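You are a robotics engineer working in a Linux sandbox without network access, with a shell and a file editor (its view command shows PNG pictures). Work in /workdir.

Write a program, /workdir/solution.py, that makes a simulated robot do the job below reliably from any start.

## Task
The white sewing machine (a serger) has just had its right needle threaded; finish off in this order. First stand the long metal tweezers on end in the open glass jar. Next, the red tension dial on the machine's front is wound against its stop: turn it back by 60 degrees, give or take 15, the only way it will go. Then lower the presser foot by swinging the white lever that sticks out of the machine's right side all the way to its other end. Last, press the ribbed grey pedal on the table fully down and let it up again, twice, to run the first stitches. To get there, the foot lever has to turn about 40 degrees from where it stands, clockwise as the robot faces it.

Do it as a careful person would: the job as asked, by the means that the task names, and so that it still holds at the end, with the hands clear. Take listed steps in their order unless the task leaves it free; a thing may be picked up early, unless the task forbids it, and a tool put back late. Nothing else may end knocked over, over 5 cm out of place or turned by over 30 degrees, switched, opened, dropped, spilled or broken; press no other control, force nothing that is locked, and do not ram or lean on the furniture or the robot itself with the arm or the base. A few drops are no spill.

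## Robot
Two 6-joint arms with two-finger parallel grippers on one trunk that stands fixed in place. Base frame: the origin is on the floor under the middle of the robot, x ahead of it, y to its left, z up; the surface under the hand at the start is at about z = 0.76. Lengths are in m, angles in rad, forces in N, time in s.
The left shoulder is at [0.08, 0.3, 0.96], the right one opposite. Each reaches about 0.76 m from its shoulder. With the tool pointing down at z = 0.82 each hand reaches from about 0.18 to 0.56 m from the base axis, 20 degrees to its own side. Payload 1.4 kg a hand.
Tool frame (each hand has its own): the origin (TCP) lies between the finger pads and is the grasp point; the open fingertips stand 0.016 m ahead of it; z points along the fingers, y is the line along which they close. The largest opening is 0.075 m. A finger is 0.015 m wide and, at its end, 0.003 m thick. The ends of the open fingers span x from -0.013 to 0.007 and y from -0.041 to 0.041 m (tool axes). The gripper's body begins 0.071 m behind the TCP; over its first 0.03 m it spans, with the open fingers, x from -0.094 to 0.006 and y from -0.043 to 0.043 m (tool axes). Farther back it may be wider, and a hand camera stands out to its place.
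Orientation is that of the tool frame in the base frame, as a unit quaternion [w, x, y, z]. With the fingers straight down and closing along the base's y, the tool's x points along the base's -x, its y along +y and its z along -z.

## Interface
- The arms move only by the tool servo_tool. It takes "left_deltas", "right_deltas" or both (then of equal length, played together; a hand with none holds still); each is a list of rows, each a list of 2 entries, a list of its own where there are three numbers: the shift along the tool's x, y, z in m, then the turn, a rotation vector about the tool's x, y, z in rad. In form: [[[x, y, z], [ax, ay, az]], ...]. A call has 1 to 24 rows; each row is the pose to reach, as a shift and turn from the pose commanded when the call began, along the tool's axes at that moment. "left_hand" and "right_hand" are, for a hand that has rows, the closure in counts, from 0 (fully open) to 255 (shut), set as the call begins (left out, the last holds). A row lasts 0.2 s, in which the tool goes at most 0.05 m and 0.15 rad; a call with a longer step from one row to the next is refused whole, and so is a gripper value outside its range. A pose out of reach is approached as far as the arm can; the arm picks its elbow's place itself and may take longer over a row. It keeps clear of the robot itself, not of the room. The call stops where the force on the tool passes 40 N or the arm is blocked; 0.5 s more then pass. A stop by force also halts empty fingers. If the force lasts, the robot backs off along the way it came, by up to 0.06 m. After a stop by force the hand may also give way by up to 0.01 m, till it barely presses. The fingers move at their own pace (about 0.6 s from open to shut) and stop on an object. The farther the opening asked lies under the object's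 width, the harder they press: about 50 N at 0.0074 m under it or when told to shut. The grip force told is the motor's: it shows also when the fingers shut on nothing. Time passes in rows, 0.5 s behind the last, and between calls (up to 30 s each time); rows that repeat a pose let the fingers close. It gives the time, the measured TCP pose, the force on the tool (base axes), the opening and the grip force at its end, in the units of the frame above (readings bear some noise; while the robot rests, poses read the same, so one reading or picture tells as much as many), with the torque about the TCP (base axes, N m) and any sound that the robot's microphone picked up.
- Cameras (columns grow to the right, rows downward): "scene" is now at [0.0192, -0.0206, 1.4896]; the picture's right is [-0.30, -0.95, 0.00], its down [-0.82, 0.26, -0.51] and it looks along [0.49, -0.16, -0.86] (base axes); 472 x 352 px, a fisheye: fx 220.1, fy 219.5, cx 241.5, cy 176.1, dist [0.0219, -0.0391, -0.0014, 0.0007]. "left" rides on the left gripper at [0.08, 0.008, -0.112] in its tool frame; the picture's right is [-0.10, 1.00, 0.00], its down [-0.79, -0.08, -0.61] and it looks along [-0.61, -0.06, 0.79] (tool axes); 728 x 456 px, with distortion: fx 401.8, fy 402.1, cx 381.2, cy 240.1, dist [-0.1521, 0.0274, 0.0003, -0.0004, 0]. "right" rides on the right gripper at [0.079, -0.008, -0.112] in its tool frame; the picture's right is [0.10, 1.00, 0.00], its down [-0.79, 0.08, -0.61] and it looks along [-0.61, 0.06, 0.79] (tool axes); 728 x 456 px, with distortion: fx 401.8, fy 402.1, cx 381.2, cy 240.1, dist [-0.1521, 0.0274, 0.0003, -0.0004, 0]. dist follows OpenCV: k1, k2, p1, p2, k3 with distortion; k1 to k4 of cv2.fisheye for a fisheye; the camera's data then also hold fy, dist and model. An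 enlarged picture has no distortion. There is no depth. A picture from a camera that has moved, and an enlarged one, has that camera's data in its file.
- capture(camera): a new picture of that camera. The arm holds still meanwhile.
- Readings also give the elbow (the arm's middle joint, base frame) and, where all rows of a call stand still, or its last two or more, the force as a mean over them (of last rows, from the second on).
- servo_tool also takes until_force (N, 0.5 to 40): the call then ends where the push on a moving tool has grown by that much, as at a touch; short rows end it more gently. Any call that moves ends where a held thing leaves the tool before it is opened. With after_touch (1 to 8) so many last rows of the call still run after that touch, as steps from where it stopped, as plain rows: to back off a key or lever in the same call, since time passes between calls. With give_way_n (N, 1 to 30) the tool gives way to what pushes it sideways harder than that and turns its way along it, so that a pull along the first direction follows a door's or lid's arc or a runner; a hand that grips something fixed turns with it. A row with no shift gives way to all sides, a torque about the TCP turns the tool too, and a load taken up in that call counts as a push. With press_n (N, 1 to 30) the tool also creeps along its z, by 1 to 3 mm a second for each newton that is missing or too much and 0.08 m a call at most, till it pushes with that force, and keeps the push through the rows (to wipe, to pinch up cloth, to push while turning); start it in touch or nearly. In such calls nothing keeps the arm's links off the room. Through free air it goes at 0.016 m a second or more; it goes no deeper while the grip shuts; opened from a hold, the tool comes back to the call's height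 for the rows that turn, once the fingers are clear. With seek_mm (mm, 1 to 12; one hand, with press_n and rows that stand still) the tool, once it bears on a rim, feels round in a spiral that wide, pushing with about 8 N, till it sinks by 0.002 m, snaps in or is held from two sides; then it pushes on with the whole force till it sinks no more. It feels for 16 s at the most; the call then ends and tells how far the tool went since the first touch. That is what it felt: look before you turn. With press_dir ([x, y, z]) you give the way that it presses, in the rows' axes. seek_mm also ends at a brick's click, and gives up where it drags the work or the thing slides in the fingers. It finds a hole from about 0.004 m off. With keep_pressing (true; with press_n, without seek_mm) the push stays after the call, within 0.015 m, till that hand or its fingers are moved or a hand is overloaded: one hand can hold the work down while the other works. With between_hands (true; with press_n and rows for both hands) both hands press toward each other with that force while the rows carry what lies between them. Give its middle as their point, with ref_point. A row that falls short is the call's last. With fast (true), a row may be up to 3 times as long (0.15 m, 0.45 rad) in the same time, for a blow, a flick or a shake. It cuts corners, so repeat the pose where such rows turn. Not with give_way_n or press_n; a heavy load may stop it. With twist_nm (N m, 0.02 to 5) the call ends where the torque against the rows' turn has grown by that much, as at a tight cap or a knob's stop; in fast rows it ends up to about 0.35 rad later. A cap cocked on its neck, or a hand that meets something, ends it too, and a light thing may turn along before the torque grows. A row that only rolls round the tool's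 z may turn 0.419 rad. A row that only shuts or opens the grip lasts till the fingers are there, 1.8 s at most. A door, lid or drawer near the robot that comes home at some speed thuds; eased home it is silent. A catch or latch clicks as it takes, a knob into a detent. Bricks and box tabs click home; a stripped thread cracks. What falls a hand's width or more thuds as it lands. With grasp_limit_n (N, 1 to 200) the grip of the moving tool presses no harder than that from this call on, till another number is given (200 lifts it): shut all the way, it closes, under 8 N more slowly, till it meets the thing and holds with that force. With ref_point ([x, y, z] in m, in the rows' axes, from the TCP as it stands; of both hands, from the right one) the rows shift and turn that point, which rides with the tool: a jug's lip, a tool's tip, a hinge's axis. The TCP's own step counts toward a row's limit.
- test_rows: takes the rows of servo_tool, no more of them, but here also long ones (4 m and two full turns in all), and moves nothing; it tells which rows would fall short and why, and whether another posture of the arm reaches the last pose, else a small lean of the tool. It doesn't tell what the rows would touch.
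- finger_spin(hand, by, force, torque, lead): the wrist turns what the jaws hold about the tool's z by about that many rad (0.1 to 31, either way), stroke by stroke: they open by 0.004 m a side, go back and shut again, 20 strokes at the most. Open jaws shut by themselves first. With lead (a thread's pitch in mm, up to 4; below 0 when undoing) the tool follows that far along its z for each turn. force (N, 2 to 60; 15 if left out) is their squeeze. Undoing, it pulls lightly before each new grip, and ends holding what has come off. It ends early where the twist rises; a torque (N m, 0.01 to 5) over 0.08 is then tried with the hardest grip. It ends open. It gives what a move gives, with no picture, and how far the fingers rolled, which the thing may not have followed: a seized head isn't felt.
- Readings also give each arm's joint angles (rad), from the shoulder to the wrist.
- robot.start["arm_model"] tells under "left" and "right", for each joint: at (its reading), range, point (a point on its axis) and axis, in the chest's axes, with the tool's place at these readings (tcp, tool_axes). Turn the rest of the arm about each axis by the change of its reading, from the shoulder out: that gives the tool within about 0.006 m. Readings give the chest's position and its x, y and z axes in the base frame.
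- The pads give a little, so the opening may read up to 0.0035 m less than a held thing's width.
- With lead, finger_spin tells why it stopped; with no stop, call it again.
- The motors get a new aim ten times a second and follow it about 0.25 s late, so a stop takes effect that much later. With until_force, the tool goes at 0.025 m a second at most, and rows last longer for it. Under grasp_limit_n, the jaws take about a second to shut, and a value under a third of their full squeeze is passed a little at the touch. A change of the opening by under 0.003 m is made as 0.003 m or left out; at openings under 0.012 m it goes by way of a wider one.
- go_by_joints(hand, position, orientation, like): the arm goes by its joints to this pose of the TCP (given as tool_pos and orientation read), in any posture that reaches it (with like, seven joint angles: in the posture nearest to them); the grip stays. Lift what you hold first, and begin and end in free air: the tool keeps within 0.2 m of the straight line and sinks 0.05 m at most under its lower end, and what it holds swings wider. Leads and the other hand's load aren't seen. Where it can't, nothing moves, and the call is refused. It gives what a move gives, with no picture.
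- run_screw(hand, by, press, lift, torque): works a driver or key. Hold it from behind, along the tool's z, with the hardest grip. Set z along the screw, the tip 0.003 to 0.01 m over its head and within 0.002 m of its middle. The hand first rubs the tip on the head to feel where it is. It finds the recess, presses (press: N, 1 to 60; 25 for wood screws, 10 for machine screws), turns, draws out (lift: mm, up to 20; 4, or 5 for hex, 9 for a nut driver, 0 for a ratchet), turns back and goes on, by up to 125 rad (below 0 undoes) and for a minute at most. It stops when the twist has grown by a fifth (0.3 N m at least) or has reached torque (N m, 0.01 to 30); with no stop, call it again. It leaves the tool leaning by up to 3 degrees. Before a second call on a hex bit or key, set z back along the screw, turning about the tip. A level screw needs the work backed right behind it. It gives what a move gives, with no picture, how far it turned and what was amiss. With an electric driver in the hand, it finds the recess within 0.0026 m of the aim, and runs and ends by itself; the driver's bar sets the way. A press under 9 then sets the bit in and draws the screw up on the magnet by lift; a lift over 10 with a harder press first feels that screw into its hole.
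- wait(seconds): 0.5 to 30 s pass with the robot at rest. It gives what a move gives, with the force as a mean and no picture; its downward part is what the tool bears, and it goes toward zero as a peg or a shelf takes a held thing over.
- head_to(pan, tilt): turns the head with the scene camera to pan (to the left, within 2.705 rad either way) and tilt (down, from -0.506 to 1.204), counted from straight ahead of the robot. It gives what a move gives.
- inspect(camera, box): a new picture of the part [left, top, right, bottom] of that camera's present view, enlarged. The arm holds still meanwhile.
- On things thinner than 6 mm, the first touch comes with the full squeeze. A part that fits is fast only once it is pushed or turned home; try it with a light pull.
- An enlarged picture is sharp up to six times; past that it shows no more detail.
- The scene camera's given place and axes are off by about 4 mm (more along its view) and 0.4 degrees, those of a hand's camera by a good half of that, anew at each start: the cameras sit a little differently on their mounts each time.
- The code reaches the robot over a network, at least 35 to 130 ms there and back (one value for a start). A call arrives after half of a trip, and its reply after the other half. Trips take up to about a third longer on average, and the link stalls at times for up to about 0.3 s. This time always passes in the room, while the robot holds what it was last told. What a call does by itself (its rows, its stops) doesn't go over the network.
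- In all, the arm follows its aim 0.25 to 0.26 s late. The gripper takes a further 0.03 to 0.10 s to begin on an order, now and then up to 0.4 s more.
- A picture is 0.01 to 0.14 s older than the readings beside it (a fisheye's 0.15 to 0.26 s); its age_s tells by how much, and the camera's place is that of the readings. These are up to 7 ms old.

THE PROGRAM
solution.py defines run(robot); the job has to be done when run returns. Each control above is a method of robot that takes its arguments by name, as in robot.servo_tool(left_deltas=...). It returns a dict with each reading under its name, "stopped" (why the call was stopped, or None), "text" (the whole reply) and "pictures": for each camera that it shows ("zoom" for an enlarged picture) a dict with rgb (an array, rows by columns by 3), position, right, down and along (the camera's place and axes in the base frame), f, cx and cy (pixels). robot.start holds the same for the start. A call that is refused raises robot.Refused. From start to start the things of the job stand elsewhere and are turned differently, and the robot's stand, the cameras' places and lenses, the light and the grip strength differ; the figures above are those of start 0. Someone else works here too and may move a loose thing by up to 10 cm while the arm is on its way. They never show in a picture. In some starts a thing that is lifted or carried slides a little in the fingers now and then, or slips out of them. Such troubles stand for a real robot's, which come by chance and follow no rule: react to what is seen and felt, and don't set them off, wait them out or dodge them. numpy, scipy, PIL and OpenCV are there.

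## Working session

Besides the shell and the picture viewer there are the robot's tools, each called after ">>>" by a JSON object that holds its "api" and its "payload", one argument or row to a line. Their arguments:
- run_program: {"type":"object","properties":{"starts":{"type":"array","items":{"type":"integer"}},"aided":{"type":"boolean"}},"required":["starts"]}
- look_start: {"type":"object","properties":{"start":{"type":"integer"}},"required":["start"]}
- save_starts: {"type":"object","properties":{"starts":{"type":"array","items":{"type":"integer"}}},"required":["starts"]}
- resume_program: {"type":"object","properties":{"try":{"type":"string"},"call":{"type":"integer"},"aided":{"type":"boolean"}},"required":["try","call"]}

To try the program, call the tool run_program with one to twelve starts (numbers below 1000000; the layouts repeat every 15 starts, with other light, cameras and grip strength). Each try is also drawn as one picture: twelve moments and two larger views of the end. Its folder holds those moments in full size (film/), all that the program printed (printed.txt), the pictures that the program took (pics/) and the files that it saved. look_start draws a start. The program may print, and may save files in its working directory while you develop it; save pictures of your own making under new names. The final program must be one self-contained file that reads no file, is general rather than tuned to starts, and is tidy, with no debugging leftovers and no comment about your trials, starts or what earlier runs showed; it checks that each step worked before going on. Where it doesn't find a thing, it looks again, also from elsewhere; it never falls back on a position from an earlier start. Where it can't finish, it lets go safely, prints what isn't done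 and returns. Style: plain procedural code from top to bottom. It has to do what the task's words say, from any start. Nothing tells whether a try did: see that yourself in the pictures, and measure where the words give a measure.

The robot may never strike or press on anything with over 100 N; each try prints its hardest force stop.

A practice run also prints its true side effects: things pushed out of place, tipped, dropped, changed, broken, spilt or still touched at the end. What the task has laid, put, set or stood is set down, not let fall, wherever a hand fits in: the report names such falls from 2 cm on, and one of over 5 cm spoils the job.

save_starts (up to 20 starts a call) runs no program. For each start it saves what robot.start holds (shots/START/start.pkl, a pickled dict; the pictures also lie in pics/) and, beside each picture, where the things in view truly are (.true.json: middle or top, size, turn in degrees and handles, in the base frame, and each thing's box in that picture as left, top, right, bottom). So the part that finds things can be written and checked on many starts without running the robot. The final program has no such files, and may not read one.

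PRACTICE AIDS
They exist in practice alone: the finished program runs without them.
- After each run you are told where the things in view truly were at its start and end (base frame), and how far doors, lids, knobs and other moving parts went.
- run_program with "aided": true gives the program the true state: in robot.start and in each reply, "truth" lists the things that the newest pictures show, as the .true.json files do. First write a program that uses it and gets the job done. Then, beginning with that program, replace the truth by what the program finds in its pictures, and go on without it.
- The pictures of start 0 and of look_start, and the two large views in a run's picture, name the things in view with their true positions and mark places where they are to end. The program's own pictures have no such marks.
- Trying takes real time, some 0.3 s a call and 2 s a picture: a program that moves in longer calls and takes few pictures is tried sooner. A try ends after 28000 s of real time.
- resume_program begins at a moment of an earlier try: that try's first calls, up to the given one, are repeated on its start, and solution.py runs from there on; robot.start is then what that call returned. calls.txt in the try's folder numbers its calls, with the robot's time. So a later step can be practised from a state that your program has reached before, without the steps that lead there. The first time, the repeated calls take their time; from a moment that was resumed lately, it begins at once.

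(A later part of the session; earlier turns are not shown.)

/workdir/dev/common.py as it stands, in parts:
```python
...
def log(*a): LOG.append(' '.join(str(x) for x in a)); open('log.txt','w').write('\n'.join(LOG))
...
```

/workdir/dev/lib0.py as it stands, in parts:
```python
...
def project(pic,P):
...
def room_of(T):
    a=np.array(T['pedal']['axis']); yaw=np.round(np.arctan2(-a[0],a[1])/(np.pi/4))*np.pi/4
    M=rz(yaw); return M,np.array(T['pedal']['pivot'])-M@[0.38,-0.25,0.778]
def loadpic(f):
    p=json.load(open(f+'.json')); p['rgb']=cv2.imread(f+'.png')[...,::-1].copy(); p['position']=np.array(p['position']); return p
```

```bash
cd /workdir && cat dev/e3.py; echo ------; cat dev/e4.py; echo ------; cat dev/layouts.py dev/lib0.py dev/mont.py; ls runs/008_start0 runs/008_start0/pics | head -80
```

```text
def fold(robot):
    rows={}
    for hand in SIDE:
        p,R=pose(hand); rows[hand+'_deltas']=[[(R.T@(np.array([0.29-p[0],0,0.09])*k/6)).tolist(),[0,0,0]] for k in range(1,7)]
    call(robot.servo_tool,**rows)
    for hand in SIDE:
        p,R=arm_places(hand,FOLDED)[4:]; q=Rotation.from_matrix(R).as_quat()
        call(robot.go_by_joints,hand=hand,position=p.tolist(),orientation=[q[3],*q[:3]],like=np.insert(FOLDED,2,0).tolist())
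def run(robot):
    now.update(robot.start); T=things(robot.start); set_truth(T)
    for P in ([-0.3,-0.25,-0.26],[-0.3,-0.1,-0.26]):
        head_look(robot,at_machine(P),0.19); T.update(things(now))
    fold(robot)
    for P in ([-0.3,-0.25,-0.26],[-0.3,-0.1,-0.26]):
        if 'tweezers' not in T: head_look(robot,at_machine(P),0.19); T.update(things(now))
    j,u=true_tweezers(T); log(T['tweezers'])
    _,h,facing,tilt,td,*_=c=plan_pick(j,u)[0]; log(c)
    e,w=(j,u) if td else (j+u*.15,-u)
    P=pick_poses(e,w,facing,tilt); p,R=P[-1]
    set_opening(robot,h,0.04)
    travel(robot,h,joints_for(h,*P[0])); log('hover',pose(h)[0]-P[0][0]); call(robot.capture,camera=h); T.update(things(now)); log(T['tweezers']['centre'])
    for rise in (0.06,0.02):
        settle(robot,h,p+UP*rise,R); log(rise,pose(h)[0]-p,force(h)); call(robot.capture,camera=h)
    move(robot,h,p-UP*0.02,R,step=0.004,until_force=5); log('touch',pose(h)[0]-p,force(h),now['stopped'],extra(now))
    call(robot.wait,seconds=0.5); log('wait',pose(h)[0]-p,force(h))
    set_opening(robot,h,0); log('shut',pose(h)[0]-p,force(h),now[h+'_finger_gap'],now[h+'_gripper_force'],extra(now))
    call(robot.capture,camera=h); T.update(things(now)); log(T['tweezers'],T['tweezer leg'])
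    tcp,axes=pose(h); j,u=true_tweezers(T); e,w=(j,u) if td else (j+u*.15,-u)
    tip,along=axes.T@(e+w*.15-tcp),axes.T@w; log('tip',tip,along)
    def rep(n):
        t=things(now); tcp,axes=pose(h)
        log(n,'pred centre',tcp+axes@(tip-along*.075),'dir',axes@along,'true',[{k:v for k,v in t[x].items() if k in('centre','yaw','tilt','pivot','axis','foot_top_z')} for x in('tweezers','tweezer leg') if x in t],now[h+'_finger_gap'])
    settle(robot,h,tcp+UP*0.14,axes,within=0.01); call(robot.capture,camera=h); rep('lift')
    worth,Q=plan_place(h,tip,along); log(worth,joints_for(h,*Q[0]))
    head_look(robot,world['jar'],0.12)
    load=[[*(tip-along*k),0.008] for k in(0,0.03,0.06,0.09)]
    travel(robot,h,joints_for(h,*Q[0]),load); settle(robot,h,*Q[0])
    head_look(robot,world['jar'],0.12); rep('above'); log('jar',things(now).get('button jar',{}).get('centre'),world['jar']); call(robot.capture,camera=h)
    settle(robot,h,*Q[1]); head_look(robot,world['jar'],0.12); rep('mouth')
    settle(robot,h,Q[2][0]+(Q[1][0]-Q[2][0])*0.25,Q[2][1]); log(force(h))
    move(robot,h,Q[2][0]-UP*0.008,Q[2][1],step=0.003,until_force=3); log('floor',pose(h)[0]-Q[2][0],force(h),now['stopped'])
    head_look(robot,world['jar'],0.12); rep('down'); call(robot.capture,camera=h)
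    set_opening(robot,h,0.03); log(extra(now))
    tcp,axes=pose(h); settle(robot,h,tcp-axes[:,2]*0.06+UP*0.04,axes,within=0.01)
    travel(robot,h,FOLDED); head_look(robot,world['jar'],0.12); rep('end')
------
def fold(robot):
    rows={}
    for hand in SIDE:
        p,R=pose(hand); rows[hand+'_deltas']=[[(R.T@(np.array([0.29-p[0],0,0.09])*k/6)).tolist(),[0,0,0]] for k in range(1,7)]
    call(robot.servo_tool,**rows)
    for hand in SIDE:
        p,R=arm_places(hand,FOLDED)[4:]; q=Rotation.from_matrix(R).as_quat()
        call(robot.go_by_joints,hand=hand,position=p.tolist(),orientation=[q[3],*q[:3]],like=np.insert(FOLDED,2,0).tolist())
def run(robot):
    now.update(robot.start); T=things(robot.start); set_truth(T)
    for P in ([-0.3,-0.25,-0.26],[-0.3,-0.1,-0.26]):
        head_look(robot,at_machine(P),0.19); T.update(things(now))
    fold(robot)
    for P in ([-0.3,-0.25,-0.26],[-0.3,-0.1,-0.26]):
        if 'tweezers' not in T: head_look(robot,at_machine(P),0.19); T.update(things(now))
    j,u=true_tweezers(T); log(T['tweezers'])
    _,h,facing,tilt,td,*_=c=[x for x in plan_pick(j,u) if x[2]==1][0]; log(c)
    e,w=(j,u) if td else (j+u*.15,-u)
    P=pick_poses(e,w,facing,tilt); p,R=P[-1]
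    set_opening(robot,h,0.04)
    travel(robot,h,joints_for(h,*P[0])); log('hover',pose(h)[0]-P[0][0]); call(robot.capture,camera=h); T.update(things(now)); log(T['tweezers']['centre'])
    for rise in (0.06,0.02):
        settle(robot,h,p+UP*rise,R); log(rise,pose(h)[0]-p,force(h)); call(robot.capture,camera=h)
    move(robot,h,p-UP*0.02,R,step=0.004,until_force=5); log('touch',pose(h)[0]-p,force(h),now['stopped'],extra(now))
    call(robot.wait,seconds=0.5); log('wait',pose(h)[0]-p,force(h))
    set_opening(robot,h,0); log('shut',pose(h)[0]-p,force(h),now[h+'_finger_gap'],now[h+'_gripper_force'],extra(now))
    call(robot.capture,camera=h); T.update(things(now)); log(T['tweezers'],T['tweezer leg'])
    tcp,axes=pose(h); j,u=true_tweezers(T); e,w=(j,u) if td else (j+u*.15,-u)
    tip,along=axes.T@(e+w*.15-tcp),axes.T@w; log('tip',tip,along)
    def rep(n):
        t=things(now); tcp,axes=pose(h)
        log(n,'pred centre',tcp+axes@(tip-along*.075),'dir',axes@along,'true',[{k:v for k,v in t[x].items() if k in('centre','yaw','tilt','pivot','axis','foot_top_z')} for x in('tweezers','tweezer leg') if x in t],now[h+'_finger_gap'])
    settle(robot,h,tcp+UP*0.14,axes,within=0.01); call(robot.capture,camera=h); rep('lift')
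    load=[[*(tip-along*k),0.008] for k in(0,0.03,0.06,0.09)]
    rng=np.random.default_rng(1); D=[]
    B=np.vstack([FINGER_BALLS,HAND_BALLS,load])
    while len(D)<30:
        q=rng.uniform([-1.6,-.6,.8,-1.2,.4,-1.8],[1.2,1.3,2.6,1.2,2.7,1.8]); p,R=arm_places(h,q)[4:]
        loc=(p-world['dial'])@world['axes']
        if not(-.4<loc[0]<-.05 and -.35<loc[1]<.25 and .85<p[2]<1.12 and R[2,2]<.2) or clearance(h,q,B)<0.05 or free_way(h,joints(h),q,B) is None: continue
        travel(robot,h,q,load); call(robot.capture,camera=h); t=things(now)
        D.append(dict(pose=pose(h),q=joints(h),tw=t.get('tweezers'),leg=t.get('tweezer leg'),gap=now[h+'_finger_gap'],hand=h))
        pickle.dump(D,open('D.pkl','wb'))
    travel(robot,h,joints_for(h,*P[0]),load); settle(robot,h,tcp+UP*0.003,axes); set_opening(robot,h,0.04); settle(robot,h,*P[0])
------
import json,glob
def layouts():
    out={}
    for s in range(15):
        T={t['name']:t for t in json.load(open(f'/workdir/shots/{s}/pics/000_scene.true.json'))['things']}
        for f in glob.glob(f'/workdir/runs/005_start{s}/log.json'): T.update(json.load(open(f))['T'])
        if s==4 and 'tweezers' not in T: T['tweezers']={'centre':[0.037,-0.486,0.764],'yaw':72}
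        out[s]=T
    return out
def set_truth(T):
    a=np.array(T['pedal']['axis']); yaw=np.round(np.arctan2(-a[0],a[1])/(np.pi/4))*np.pi/4
    M=turn_about(2,yaw); o=np.array(T['pedal']['pivot'])-M@[0.38,-0.25,0.778]
    world.update(axes=M,dial=o+M@[0.584,-0.022,1.026],pedal=(np.array(T['pedal']['centre'])+[0,0,.005],M@turn_about(1,-0.21)),jar=np.r_[T['button jar']['centre'][:2],0.858])
def true_tweezers(T):
    u=level(np.radians(T['tweezers']['yaw'])); return np.array(T['tweezers']['centre'])-u*0.075,u
import numpy as np, cv2, json, pickle
from scipy.spatial.transform import Rotation
L1,L2,L3,BEND=0.264,0.2523,0.074,0.240
WRIST_TO_TCP=np.array([0.044,0,0.165])
LOW=np.array([-2.58,-1.535,0.035,-1.535,0.035,-2.059]); HIGH=np.array([3.01,2.059,3.054,1.535,3.106,2.059])
SIDE={'left':1,'right':-1}
def rot(v): return Rotation.from_rotvec(v).as_matrix()
def rx(a): return rot([a,0,0])
def ry(a): return rot([0,a,0])
def rz(a): return rot([0,0,a])
def fk(hand,q,pts=False):
    s=SIDE[hand]
    Y=rz(-s*q[0]); sh=np.array([0.06,0.3*s,0.96])+Y@[0.02,0,0]
    el=sh+Y@ry(q[1])@[0,0,L1]
    w1=el+Y@ry(q[1]+q[2]-BEND)@[0,0,L2]
    A=Y@ry(q[1]+q[2]+q[3]); w2=w1+A@[0,0,L3]
    R=A@rx(-s*(q[4]-np.pi/2))@rz(-s*q[5])
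    p=w2+R@WRIST_TO_TCP
    return (p,R,[sh,el,w1,w2]) if pts else (p,R)
def ik(hand,p,R):
    s=SIDE[hand]
    w=p-R@WRIST_TO_TCP-[0.06,0.3*s,0.96]
    yaw=np.arctan2(w[1],w[0]); B=rz(-yaw)@R
    pitch=np.arctan2(B[0,2],B[2,2])%(2*np.pi); b=-np.arcsin(B[1,2]); roll=np.arctan2(B[1,0],B[1,1])
    r=np.hypot(w[0],w[1])-0.02-L3*np.sin(pitch); z=w[2]-L3*np.cos(pitch)
    c=(r*r+z*z-L1*L1-L2*L2)/(2*L1*L2)
    if abs(c)>1: return None
    e=np.arccos(c); q2=np.arctan2(r,z)-np.arctan2(L2*np.sin(e),L1+L2*np.cos(e))
    return np.array([-s*yaw,q2,e+BEND,pitch-q2-e-BEND,np.pi/2-s*b,-s*roll])
def joints(r,hand): return np.delete(np.array(r[hand+'_joint angles']),2)
def pose(r,hand):
    q=r[hand+'_orientation']
    return np.array(r[hand+'_tool_pos']),Rotation.from_quat([*q[1:],q[0]]).as_matrix()
def quat(R):
    q=Rotation.from_matrix(R).as_quat(); return [float(q[3]),*map(float,q[:3])]
def rv(R): return Rotation.from_matrix(R).as_rotvec()
def by_joints(robot,hand,q):
    p,R=fk(hand,q)
    return robot.go_by_joints(hand=hand,position=p.tolist(),orientation=quat(R),like=np.insert(q,2,0).tolist())
def rows_to(p0,R0,p,R,step=0.03,turn=0.12):
    d=R0.T@(p-p0); w=rv(R0.T@R)
    n=int(max(1,np.ceil(np.linalg.norm(d)/step),np.ceil(np.linalg.norm(w)/turn)))
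    return [[(d*k/n).tolist(),(w*k/n).tolist()] for k in range(1,n+1)]
def axes(pic): return np.array([pic['right'],pic['down'],pic['along']],float)
def project(pic,P):
    c=(np.asarray(P,float)-pic['position'])@axes(pic).T
    x,y=c[...,0]/c[...,2],c[...,1]/c[...,2]
    m=pic.get('model')
    if m=='fisheye':
        rr=np.hypot(c[...,0],c[...,1])+1e-12; t=np.arctan2(rr,c[...,2]); k=pic['dist']
        g=t*(1+k[0]*t**2+k[1]*t**4+k[2]*t**6+k[3]*t**8)/rr; x,y=c[...,0]*g,c[...,1]*g
    elif m=='radial':
        k1,k2,p1,p2,k3=pic['dist']; r2=x*x+y*y; g=1+k1*r2+k2*r2**2+k3*r2**3
        x,y=x*g+2*p1*x*y+p2*(r2+2*x*x),y*g+p1*(r2+2*y*y)+2*p2*x*y
    return np.stack([pic['f']*x+pic['cx'],pic.get('fy',pic['f'])*y+pic['cy']],-1)
def things(r):
    t=r.get('truth',[]); t=t['things'] if isinstance(t,dict) else t
    return {x['name']:x for x in t}
def room_of(T):
    a=np.array(T['pedal']['axis']); yaw=np.round(np.arctan2(-a[0],a[1])/(np.pi/4))*np.pi/4
    M=rz(yaw); return M,np.array(T['pedal']['pivot'])-M@[0.38,-0.25,0.778]
def loadpic(f):
    p=json.load(open(f+'.json')); p['rgb']=cv2.imread(f+'.png')[...,::-1].copy(); p['position']=np.array(p['position']); return p
import sys,cv2,numpy as np
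# usage: mont.py out height cols gain files...
out,H,C,g=sys.argv[1],int(sys.argv[2]),int(sys.argv[3]),float(sys.argv[4]); ims=[]
for f in sys.argv[5:]:
    im=cv2.imread(f); im=cv2.resize(im,(int(im.shape[1]*H/im.shape[0]),H),interpolation=cv2.INTER_AREA)
    im=(255*(im/255.)**g).astype(np.uint8)
    p=f.split('/'); cv2.putText(im,(p[-3].split('start')[-1]+':' if len(p)>2 else '')+p[-1][:-4],(3,14),0,0.45,(0,255,255),1); ims.append(im)
rows=[np.hstack(ims[i:i+C]) for i in range(0,len(ims),C)]; W=max(r.shape[1] for r in rows)
cv2.imwrite(out,np.vstack([np.pad(r,((0,0),(0,W-r.shape[1]),(0,0))) for r in rows]))
runs/008_start0:
D.pkl
calls.txt
film
film.png
log.txt
pics
printed.txt
solution.py

runs/008_start0/pics:
000_left.json
000_left.png
000_right.json
000_right.png
000_scene.json
000_scene.png
003_scene.json
003_scene.png
004_zoom.json
004_zoom.png
007_scene.json
007_scene.png
008_zoom.json
008_zoom.png
015_right.json
015_right.png
019_right.json
019_right.png
021_right.json
021_right.png
026_right.json
026_right.png
028_right.json
028_right.png
032_right.json
032_right.png
034_right.json
034_right.png
037_right.json
037_right.png
039_right.json
039_right.png
042_right.json
042_right.png
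044_right.json
044_right.png
047_right.json
047_right.png
050_right.json
050_right.png
053_right.json
053_right.png
055_right.json
055_right.png
059_right.json
059_right.png
061_right.json
061_right.png
065_right.json
065_right.png
069_right.json
069_right.png
071_right.json
071_right.png
074_right.json
074_right.png
076_right.json
076_right.png
079_right.json
079_right.png
083_right.json
083_right.png
085_right.json
085_right.png
088_right.json
088_right.png
092_right.json
092_right.png
094_right.json
```

View /workdir/start0/pics/000_scene.png

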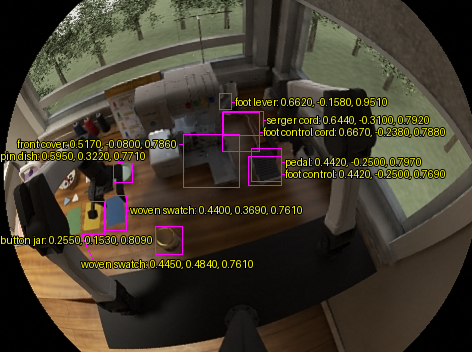

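```bash
cd /workdir && ls runs/006_start9/pics/*.png runs/007_start0/pics/*.png runs/005_start1/pics/*.png | tr '\n' ' '; python dev/mont.py /tmp/m1.png 400 4 0.8 runs/005_start{1,2,4,5,8,10,12,13}/pics/009_zoom.png; python dev/mont.py /tmp/m2.png 380 3 0.8 runs/006_start9/pics/{006,011,012,023,026,028}_right.png 2>&1 | tail -1
```

```text
runs/005_start1/pics/000_left.png runs/005_start1/pics/000_right.png runs/005_start1/pics/000_scene.png runs/005_start1/pics/006_scene.png runs/005_start1/pics/008_scene.png runs/005_start1/pics/009_zoom.png runs/005_start1/pics/011_scene.png runs/005_start1/pics/012_zoom.png runs/005_start1/pics/014_scene.png runs/005_start1/pics/015_zoom.png runs/005_start1/pics/017_scene.png runs/005_start1/pics/018_zoom.png runs/005_start1/pics/020_scene.png runs/005_start1/pics/021_zoom.png runs/006_start9/pics/000_left.png runs/006_start9/pics/000_right.png runs/006_start9/pics/000_scene.png runs/006_start9/pics/006_right.png runs/006_start9/pics/008_scene.png runs/006_start9/pics/009_zoom.png runs/006_start9/pics/011_right.png runs/006_start9/pics/012_zoom.png runs/006_start9/pics/014_scene.png runs/006_start9/pics/015_zoom.png runs/006_start9/pics/018_zoom.png runs/006_start9/pics/023_right.png runs/006_start9/pics/026_right.png runs/006_start9/pics/028_right.png runs/006_start9/pics/030_scene.png runs/006_start9/pics/031_zoom.png runs/007_start0/pics/000_left.png runs/007_start0/pics/000_right.png runs/007_start0/pics/000_scene.png runs/007_start0/pics/003_scene.png runs/007_start0/pics/004_zoom.png runs/007_start0/pics/007_scene.png runs/007_start0/pics/008_zoom.png runs/007_start0/pics/015_right.png runs/007_start0/pics/020_right.png runs/007_start0/pics/023_right.png runs/007_start0/pics/028_right.png runs/007_start0/pics/031_right.png runs/007_start0/pics/034_scene.png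 runs/007_start0/pics/035_zoom.png runs/007_start0/pics/046_scene.png runs/007_start0/pics/047_zoom.png runs/007_start0/pics/048_right.png runs/007_start0/pics/058_scene.png runs/007_start0/pics/059_zoom.png runs/007_start0/pics/066_scene.png runs/007_start0/pics/067_zoom.png runs/007_start0/pics/068_right.png runs/007_start0/pics/075_scene.png runs/007_start0/pics/076_zoom.png AttributeError: 'NoneType' object has no attribute 'shape'
```

View /tmp/m1.png

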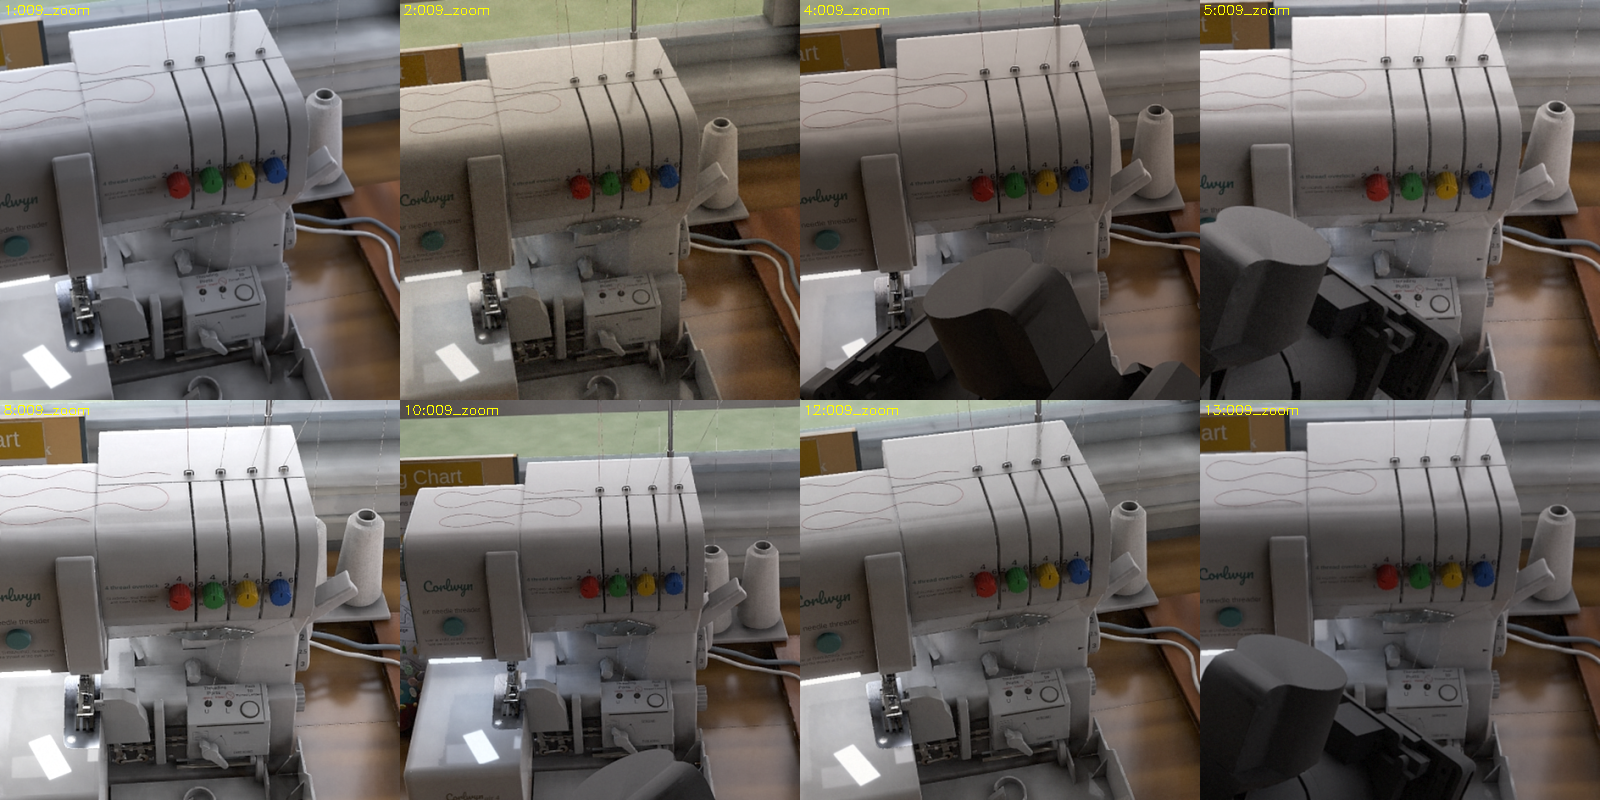

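```bash
cd /workdir && python dev/mont.py /tmp/m2.png 360 3 0.8 runs/006_start9/pics/{006_right,011_right,012_zoom,023_right,026_right,028_right}.png; python dev/mont.py /tmp/m3.png 360 3 0.8 runs/007_start0/pics/{015,020,023,028,048,068}_right.png
```

```text
(no output)
```

View /tmp/m2.png

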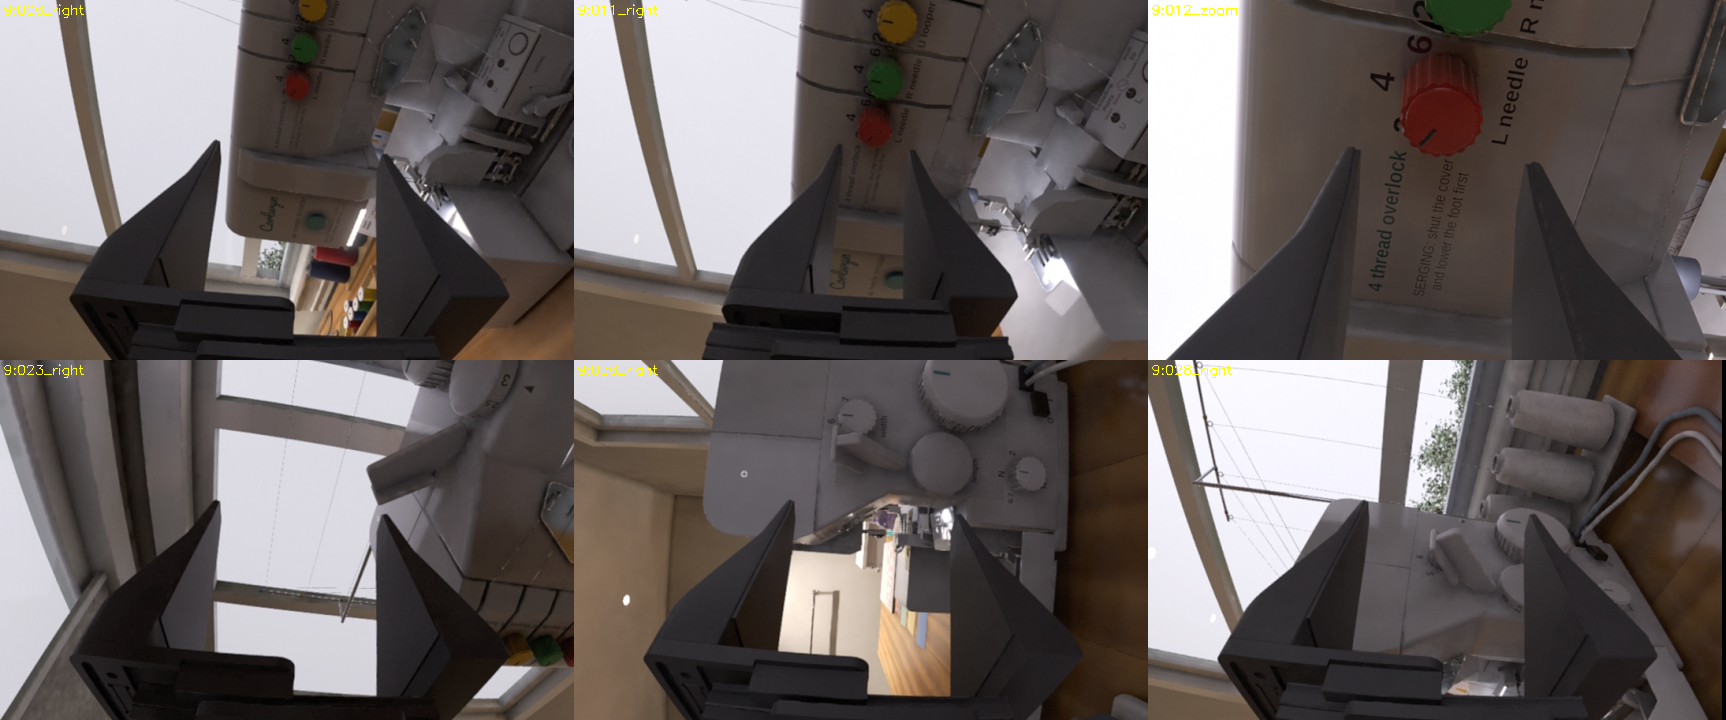

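View /tmp/m3.png

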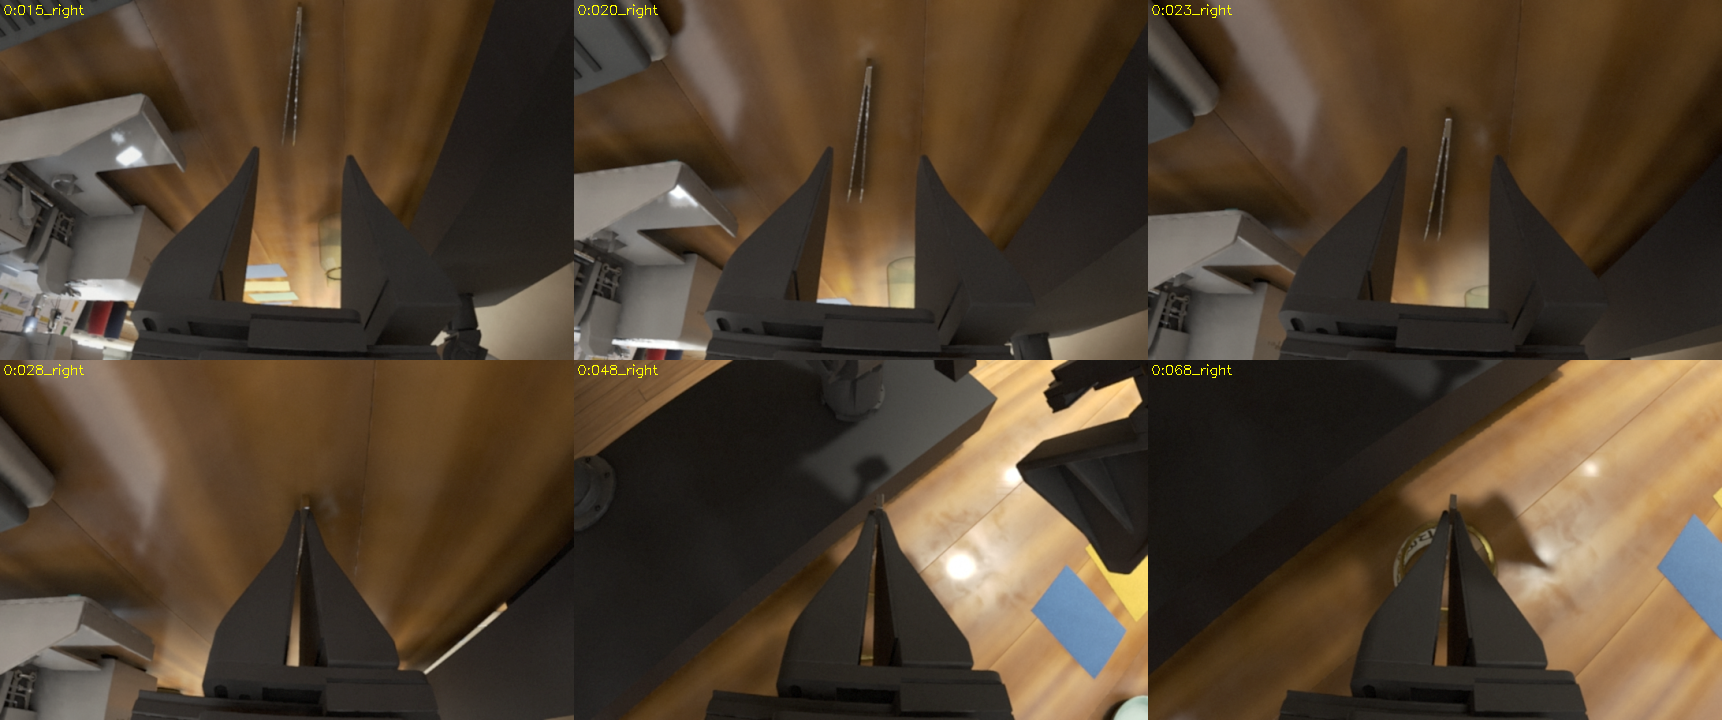

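```bash
cd /workdir && cat runs/006_start9/pics/012_zoom.json; echo; cat runs/006_start9/pics/011_right.json; echo; python - <<'E'
import json
T=json.load(open('shots/0/pics/000_scene.true.json'))
for t in T['things']: print(t)
T=json.load(open('runs/005_start1/log.json'))['T']
for k,t in T.items():
    if 'dial' in k or 'button' in k or 'threader' in k: print(t)
E
grep -n "def " dev/common.py; cat runs/008_start0/calls.txt | head -20
```

```text
{"position": [0.4338, -0.1019, 1.0356], "right": [0.0085, -0.0916, -0.9958], "down": [-0.6083, 0.7899, -0.0779], "along": [0.7937, 0.6064, -0.049], "f": 986.4, "cx": 366.9, "cy": 329.0, "age_s": 0.035}
{"position": [0.4337, -0.102, 1.0354], "right": [0.0083, -0.0919, -0.9958], "down": [-0.6084, 0.7898, -0.0779], "along": [0.7936, 0.6064, -0.0493], "f": 401.8, "cx": 381.2, "cy": 240.1, "fy": 402.1, "dist": [-0.1521, 0.0274, 0.0003, -0.0004, 0], "model": "radial", "age_s": 0.035}
{'name': 'tweezers', 'centre': [0.293, -0.105, 0.764], 'size': [0.15, 0.007, 0.008], 'yaw': 79.0, 'tilt': 0, 'foot_top_z': [0.76, 0.768]}
{'name': 'button jar', 'centre': [0.255, 0.153, 0.809], 'size': [0.072, 0.072, 0.098], 'yaw': -68.0, 'tilt': 0, 'foot_top_z': [0.76, 0.858], 'box': [155, 226, 182, 254]}
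{'name': 'foot lever', 'centre': [0.662, -0.158, 0.951], 'handles': [[0.663, -0.164, 0.964]], 'moves': 'turns', 'axis': [-1.0, 0.0, 0.0], 'pivot': [0.663, -0.135, 0.924], 'now': 36.0, 'shut_open': [-8.0, 36.0], 'box': [219, 93, 231, 109]}
{'name': 'pedal', 'centre': [0.442, -0.25, 0.797], 'moves': 'turns', 'axis': [0.0, 1.0, 0.0], 'pivot': [0.38, -0.25, 0.778], 'now': -0.0, 'shut_open': [0.0, 12.0], 'box': [251, 148, 281, 181]}
{'name': 'foot control', 'centre': [0.442, -0.25, 0.769], 'size': [0.09, 0.135, 0.018], 'yaw': -90.0, 'tilt': 0, 'foot_top_z': [0.76, 0.778], 'box': [248, 156, 281, 185]}
{'name': 'woven swatch', 'centre': [0.44, 0.369, 0.761], 'corners': [[0.505, 0.33, 0.761], [0.499, 0.414, 0.761], [0.374, 0.409, 0.761], [0.38, 0.324, 0.761]], 'top_z': 0.761, 'own_corners': [[0.374, 0.409, 0.761], [0.38, 0.324, 0.761], [0.505, 0.33, 0.761], [0.499, 0.414, 0.761]], 'lies_open': 1.0, 'box': [105, 195, 126, 230]}
{'name': 'serger plug', 'centre': [0.435, -0.435, 0.801], 'size': [0.032, 0.036, 0.045], 'yaw': -90.0, 'tilt': 0, 'foot_top_z': [0.778, 0.823]}
{'name': 'woven swatch', 'centre': [0.445, 0.484, 0.761], 'corners': [[0.51, 0.519, 0.761], [0.386, 0.533, 0.761], [0.379, 0.449, 0.761], [0.503, 0.435, 0.761]], 'top_z': 0.761, 'own_corners': [[0.386, 0.533, 0.761], [0.379, 0.449, 0.761], [0.503, 0.435, 0.761], [0.51, 0.519, 0.761]], 'lies_open': 1.0, 'box': [81, 201, 104, 234]}
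{'name': 'pin dish', 'centre': [0.595, 0.322, 0.771], 'size': [0.1, 0.098, 0.022], 'yaw': -90.0, 'tilt': 0, 'foot_top_z': [0.76, 0.782], 'box': [113, 163, 132, 182]}
{'name': 'tweezer leg', 'centre': [0.297, -0.114, 0.764], 'moves': 'turns', 'axis': [0.0, 0.0, 1.0], 'pivot': [0.283, -0.169, 0.764], 'now': -0.0, 'shut_open': [0.0, 5.0]}
{'name': 'serger cord', 'centre': [0.644, -0.31, 0.792], 'corners': [[0.765, -0.191, 0.799], [0.764, -0.135, 0.813], [0.465, -0.435, 0.811], [0.514, -0.436, 0.806]], 'top_z': 0.814, 'box': [223, 111, 263, 135]}
{'name': 'front cover', 'centre': [0.517, -0.08, 0.786], 'handles': [[0.411, -0.094, 0.79]], 'moves': 'turns', 'axis': [0.0, -1.0, 0.0], 'pivot': [0.596, -0.04, 0.794], 'now': 90.0, 'shut_open': [0.0, 90.0], 'box': [183, 134, 239, 187]}
{'name': 'lint brush', 'centre': [0.571, 0.469, 0.765], 'size': [0.133, 0.014, 0.009], 'yaw': -85.0, 'tilt': 0, 'foot_top_z': [0.76, 0.769]}
{'name': 'needle pack', 'centre': [0.635, 0.4, 0.763], 'size': [0.036, 0.056, 0.006], 'yaw': -96.0, 'tilt': 0, 'foot_top_z': [0.76, 0.766]}
{'name': 'foot control cord', 'centre': [0.667, -0.238, 0.788], 'corners': [[0.738, -0.256, 0.784], [0.752, -0.135, 0.813], [0.511, -0.25, 0.771], [0.511, -0.25, 0.771]], 'top_z': 0.813, 'box': [222, 112, 259, 151]}
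{'name': 'thread cone', 'centre': [0.662, -0.429, 0.84], 'size': [0.06, 0.06, 0.116], 'yaw': -20.0, 'tilt': 0, 'foot_top_z': [0.782, 0.898]}
{'name': 'button jar', 'centre': [0.263, -0.118, 0.809], 'size': [0.072, 0.072, 0.098], 'yaw': 39.0, 'tilt': 0, 'foot_top_z': [0.76, 0.858]}
{'name': 'differential feed dial', 'centre': [0.666, -0.239, 0.815], 'handles': [[0.666, -0.24, 0.815]], 'moves': 'turns', 'axis': [0.0, 1.0, 0.0], 'pivot': [0.666, -0.232, 0.815], 'now': 0.0, 'shut_open': [-60.0, 60.0]}
{'name': 'red tension dial', 'centre': [0.591, -0.122, 1.026], 'handles': [[0.589, -0.122, 1.026]], 'moves': 'turns', 'axis': [1.0, 0.0, 0.0], 'pivot': [0.598, -0.122, 1.026], 'now': -60.0, 'shut_open': [-60.0, 60.0]}
{'name': 'blue tension dial', 'centre': [0.591, -0.201, 1.026], 'handles': [[0.589, -0.201, 1.026]], 'moves': 'turns', 'axis': [1.0, 0.0, 0.0], 'pivot': [0.598, -0.201, 1.026], 'now': -0.0, 'shut_open': [-60.0, 60.0]}
{'name': 'yellow tension dial', 'centre': [0.591, -0.175, 1.026], 'handles': [[0.589, -0.175, 1.026]], 'moves': 'turns', 'axis': [1.0, 0.0, 0.0], 'pivot': [0.598, -0.175, 1.026], 'now': -0.0, 'shut_open': [-60.0, 60.0]}
{'name': 'green tension dial', 'centre': [0.591, -0.148, 1.026], 'handles': [[0.589, -0.148, 1.026]], 'moves': 'turns', 'axis': [1.0, 0.0, 0.0], 'pivot': [0.598, -0.148, 1.026], 'now': -0.0, 'shut_open': [-60.0, 60.0]}
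{'name': 'looper air button', 'centre': [0.614, -0.185, 0.86], 'moves': 'slides', 'axis': [0.22, 0.0, -0.98], 'now': -0.0, 'shut_open': [0.0, 0.002]}
3:def log(*a): LOG.append(' '.join(str(x) for x in a)); open('log.txt','w').write('\n'.join(LOG))
5:def look(robot,P,half):
10:def park(robot):
17:def goto(robot,r,h,p,R,step=0.03,**kw):
22:def extra(r): return [l for l in r['text'].split('\n') if not l.startswith(('left','right','chest','head','time'))]
1 1.4 s head_to
2 2.5 s wait
3 2.6 s capture
4 2.7 s inspect
5 4.1 s head_to
6 5.2 s wait
7 5.3 s capture
8 5.4 s inspect
9 7.2 s servo_tool
10 8.6 s go_by_joints
11 10.0 s go_by_joints
12 11.7 s servo_tool
13 15.9 s servo_tool
14 16.0 s capture
15 17.4 s servo_tool
16 18.4 s servo_tool
17 18.4 s capture
18 19.5 s servo_tool
19 19.6 s capture
20 21.6 s servo_tool
```

```bash
cd /workdir && python dev/mont.py /tmp/m3.png 420 4 0.8 runs/007_start0/pics/{035,047,059,067}_zoom.png
```

```text
(no output)
```

View /tmp/m3.png

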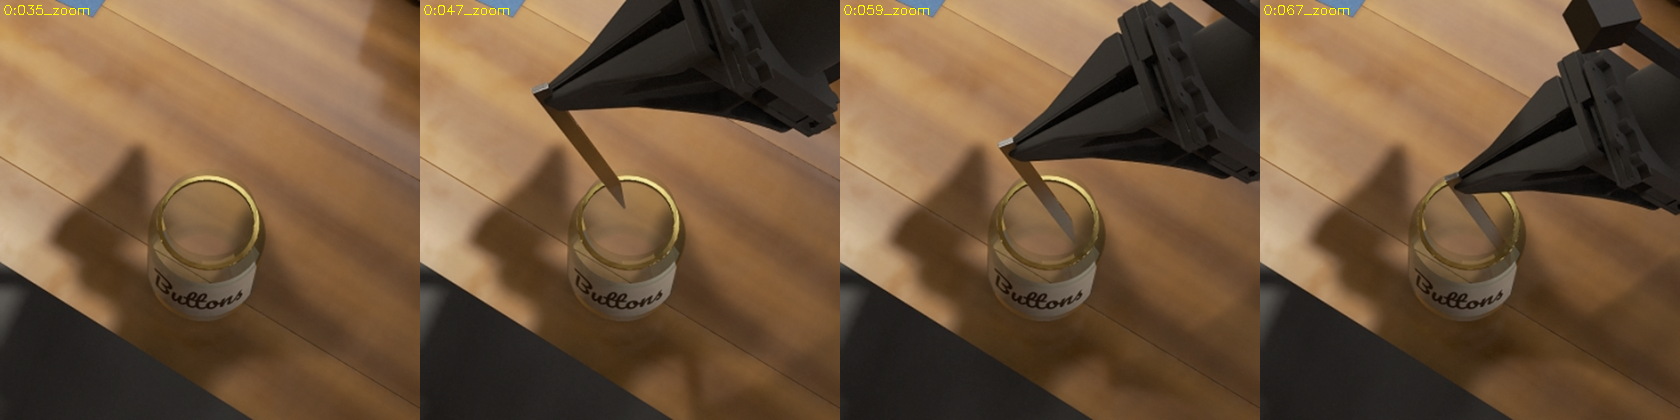

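```bash
cd /workdir
cat > /tmp/t1.py <<'E'
import sys; sys.path.insert(0,'/workdir/dev')
import numpy as np, cv2, json
from lib0 import loadpic, project, room_of
np.set_printoptions(precision=2,suppress=True,linewidth=200)
for s in (1,2,4,5,8,10,12,13):
    p=loadpic(f'/workdir/runs/005_start{s}/pics/009_zoom'); T={t['name']:t for t in json.load(open(f'/workdir/shots/{s}/pics/000_scene.true.json'))['things']}
    M,o=room_of(T); out=[]
    hsv=cv2.cvtColor(cv2.GaussianBlur(p['rgb'],(0,0),1),cv2.COLOR_RGB2HSV)
    for P in ([.591,-.022,1.026],[.591,-.0483,1.026],[.591,-.0747,1.026],[.591,-.101,1.026],[.596,.11,.983],[.598,.01,1.04]):
        u,v=project(p,o+M@P); u,v=int(u),int(v)
        w=hsv[max(v-14,0):v+15,max(u-14,0):u+15].reshape(-1,3)
        if len(w)==0: continue
        w=w[np.argsort(-w[:,1].astype(int))[:120]]; out.append(np.median(w,0).astype(int).tolist())
    print(s,out)
p=loadpic('/workdir/runs/006_start9/pics/006_right'); hsv=cv2.cvtColor(cv2.GaussianBlur(p['rgb'],(0,0),1),cv2.COLOR_RGB2HSV)
print([hsv[v,u].tolist() for u,v in ((377,110),(385,62),(396,10),(400,280),(330,110))])
E
python /tmp/t1.py
```

```text
1 [[2, 214, 66], [64, 165, 41], [21, 240, 79], [111, 201, 61], [93, 114, 36], [8, 20, 49]]
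2 [[3, 241, 57], [53, 193, 31], [18, 251, 73], [109, 185, 38], [71, 90, 32], [15, 92, 46]]
4 [[2, 232, 51], [56, 185, 26], [19, 248, 65], [110, 199, 39], [80, 89, 26], [13, 65, 45]]
5 [[2, 218, 70], [61, 155, 49], [20, 242, 87], [111, 188, 59], [90, 74, 32], [10, 35, 66]]
8 [[1, 205, 60], [62, 149, 38], [20, 219, 72], [111, 181, 51], [88, 89, 41], [11, 29, 71]]
10 [[2, 229, 57], [59, 165, 37], [20, 244, 69], [111, 200, 48], [87, 98, 34], [9, 34, 52]]
12 [[2, 226, 62], [57, 170, 29], [20, 245, 75], [110, 194, 46], [85, 96, 29], [12, 46, 56]]
13 [[2, 227, 52], [60, 170, 33], [20, 247, 64], [111, 203, 42], [88, 107, 31], [10, 40, 41]]
[[2, 226, 52], [56, 165, 31], [18, 238, 61], [55, 46, 33], [11, 69, 52]]
```

```bash
cd /workdir && ls /tmp/*.py; cat runs/008_start0/log.txt | cut -c1-420; python - <<'E'
import pickle
for s in (0,7):
    D=pickle.load(open(f'runs/008_start{s}/D.pkl','rb')); print(len(D),D[0])
E
```

```text
/tmp/t.py
/tmp/t1.py
10s {'name': 'tweezers', 'centre': [0.293, -0.105, 0.764], 'size': [0.15, 0.007, 0.008], 'yaw': 79.0, 'tilt': 0, 'foot_top_z': [0.76, 0.768]}
10s (np.float64(1.44764012244017), 'right', 1, 0.0, False, 1.0, np.float64(1.44764012244017))
16s hover [ 0.0009 -0.0018  0.0001]
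16s [0.293, -0.105, 0.764]
18s 0.06 [-0.0005 -0.0003  0.0588] [-3.2 -3.3  1.9]
20s 0.02 [-0.0005  0.0015  0.0212] [ 2.1 -0.5  1.4]
22s touch [-0.0006  0.0009  0.0057] [-0.7  0.2  1.4] stopped in row 7 (right hand): the force on the tool changed by as much as was asked; the commanded pose now lies on the row's line, as far along as the tool got ["stopped in row 7 (right hand): the force on the tool changed by as much as was asked; the commanded pose now lies on the row's line, as far along as the tool got"]
23s wait [-0.0006  0.0009  0.0056] [-0.4  0.  -0.3]
24s shut [0.0004 0.0017 0.0053] [1.2 2.  0.1] 0.0012 50.2 []
24s {'name': 'tweezers', 'centre': [0.299, -0.106, 0.764], 'size': [0.15, 0.007, 0.008], 'yaw': 76.0, 'tilt': 4, 'foot_top_z': [0.76, 0.769]} {'name': 'tweezer leg', 'centre': [0.298, -0.114, 0.764], 'moves': 'turns', 'axis': [0.07, -0.01, 1.0], 'pivot': [0.286, -0.17, 0.764], 'now': 4.6, 'shut_open': [0.0, 5.0]}
24s tip [ 0.1294 -0.0021  0.0174] [0.9987 0.0517 0.0008]
27s lift pred centre [ 0.2985 -0.1093  0.8984] dir [-0.2391 -0.9708  0.0189] true [{'centre': [0.298, -0.107, 0.898], 'yaw': 76.0, 'tilt': 4, 'foot_top_z': [0.892, 0.904]}, {'centre': [0.297, -0.115, 0.898], 'axis': [0.08, 0.0, 1.0], 'pivot': [0.285, -0.171, 0.899]}] 0.0012
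30 {'pose': (array([ 0.4546, -0.2389,  0.9584]), array([[-0.4282984 ,  0.44041943,  0.78904449],
       [ 0.76465449,  0.64193681,  0.05675073],
       [-0.48152258,  0.62765266, -0.6117092 ]])), 'q': array([ 0.063, -0.11 ,  2.311,  0.028,  1.564,  0.911]), 'tw': {'name': 'tweezers', 'centre': [0.446, -0.206, 0.918], 'size': [0.15, 0.007, 0.008], 'yaw': -61.0, 'tilt': 50, 'foot_top_z': [0.88, 0.955]}, 'leg': {'name': 'tweezer leg', 'centre': [0.442, -0.201, 0.913], 'moves': 'turns', 'axis': [-0.76, -0.07, 0.64], 'pivot': [0.416, -0.157, 0.887], 'now': 4.6, 'shut_open': [0.0, 5.0]}, 'gap': 0.0012, 'hand': 'right'}
30 {'pose': (array([ 0.4552, -0.243 ,  0.96  ]), array([[-0.42073979,  0.44555986,  0.79022429],
       [ 0.76444972,  0.64315392,  0.04438088],
       [-0.48846151,  0.62275954, -0.61120856]])), 'q': array([ 0.056, -0.115,  2.307,  0.037,  1.571,  0.908]), 'tw': {'name': 'tweezers', 'centre': [0.448, -0.209, 0.903], 'size': [0.15, 0.007, 0.008], 'yaw': 118.0, 'tilt': 49, 'foot_top_z': [0.86, 0.945]}, 'leg': {'name': 'tweezer leg', 'centre': [0.452, -0.214, 0.907], 'moves': 'turns', 'axis': [-0.76, 0.03, 0.65], 'pivot': [0.476, -0.257, 0.937], 'now': 4.6, 'shut_open': [0.0, 5.0]}, 'gap': 0.002, 'hand': 'right'}
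```

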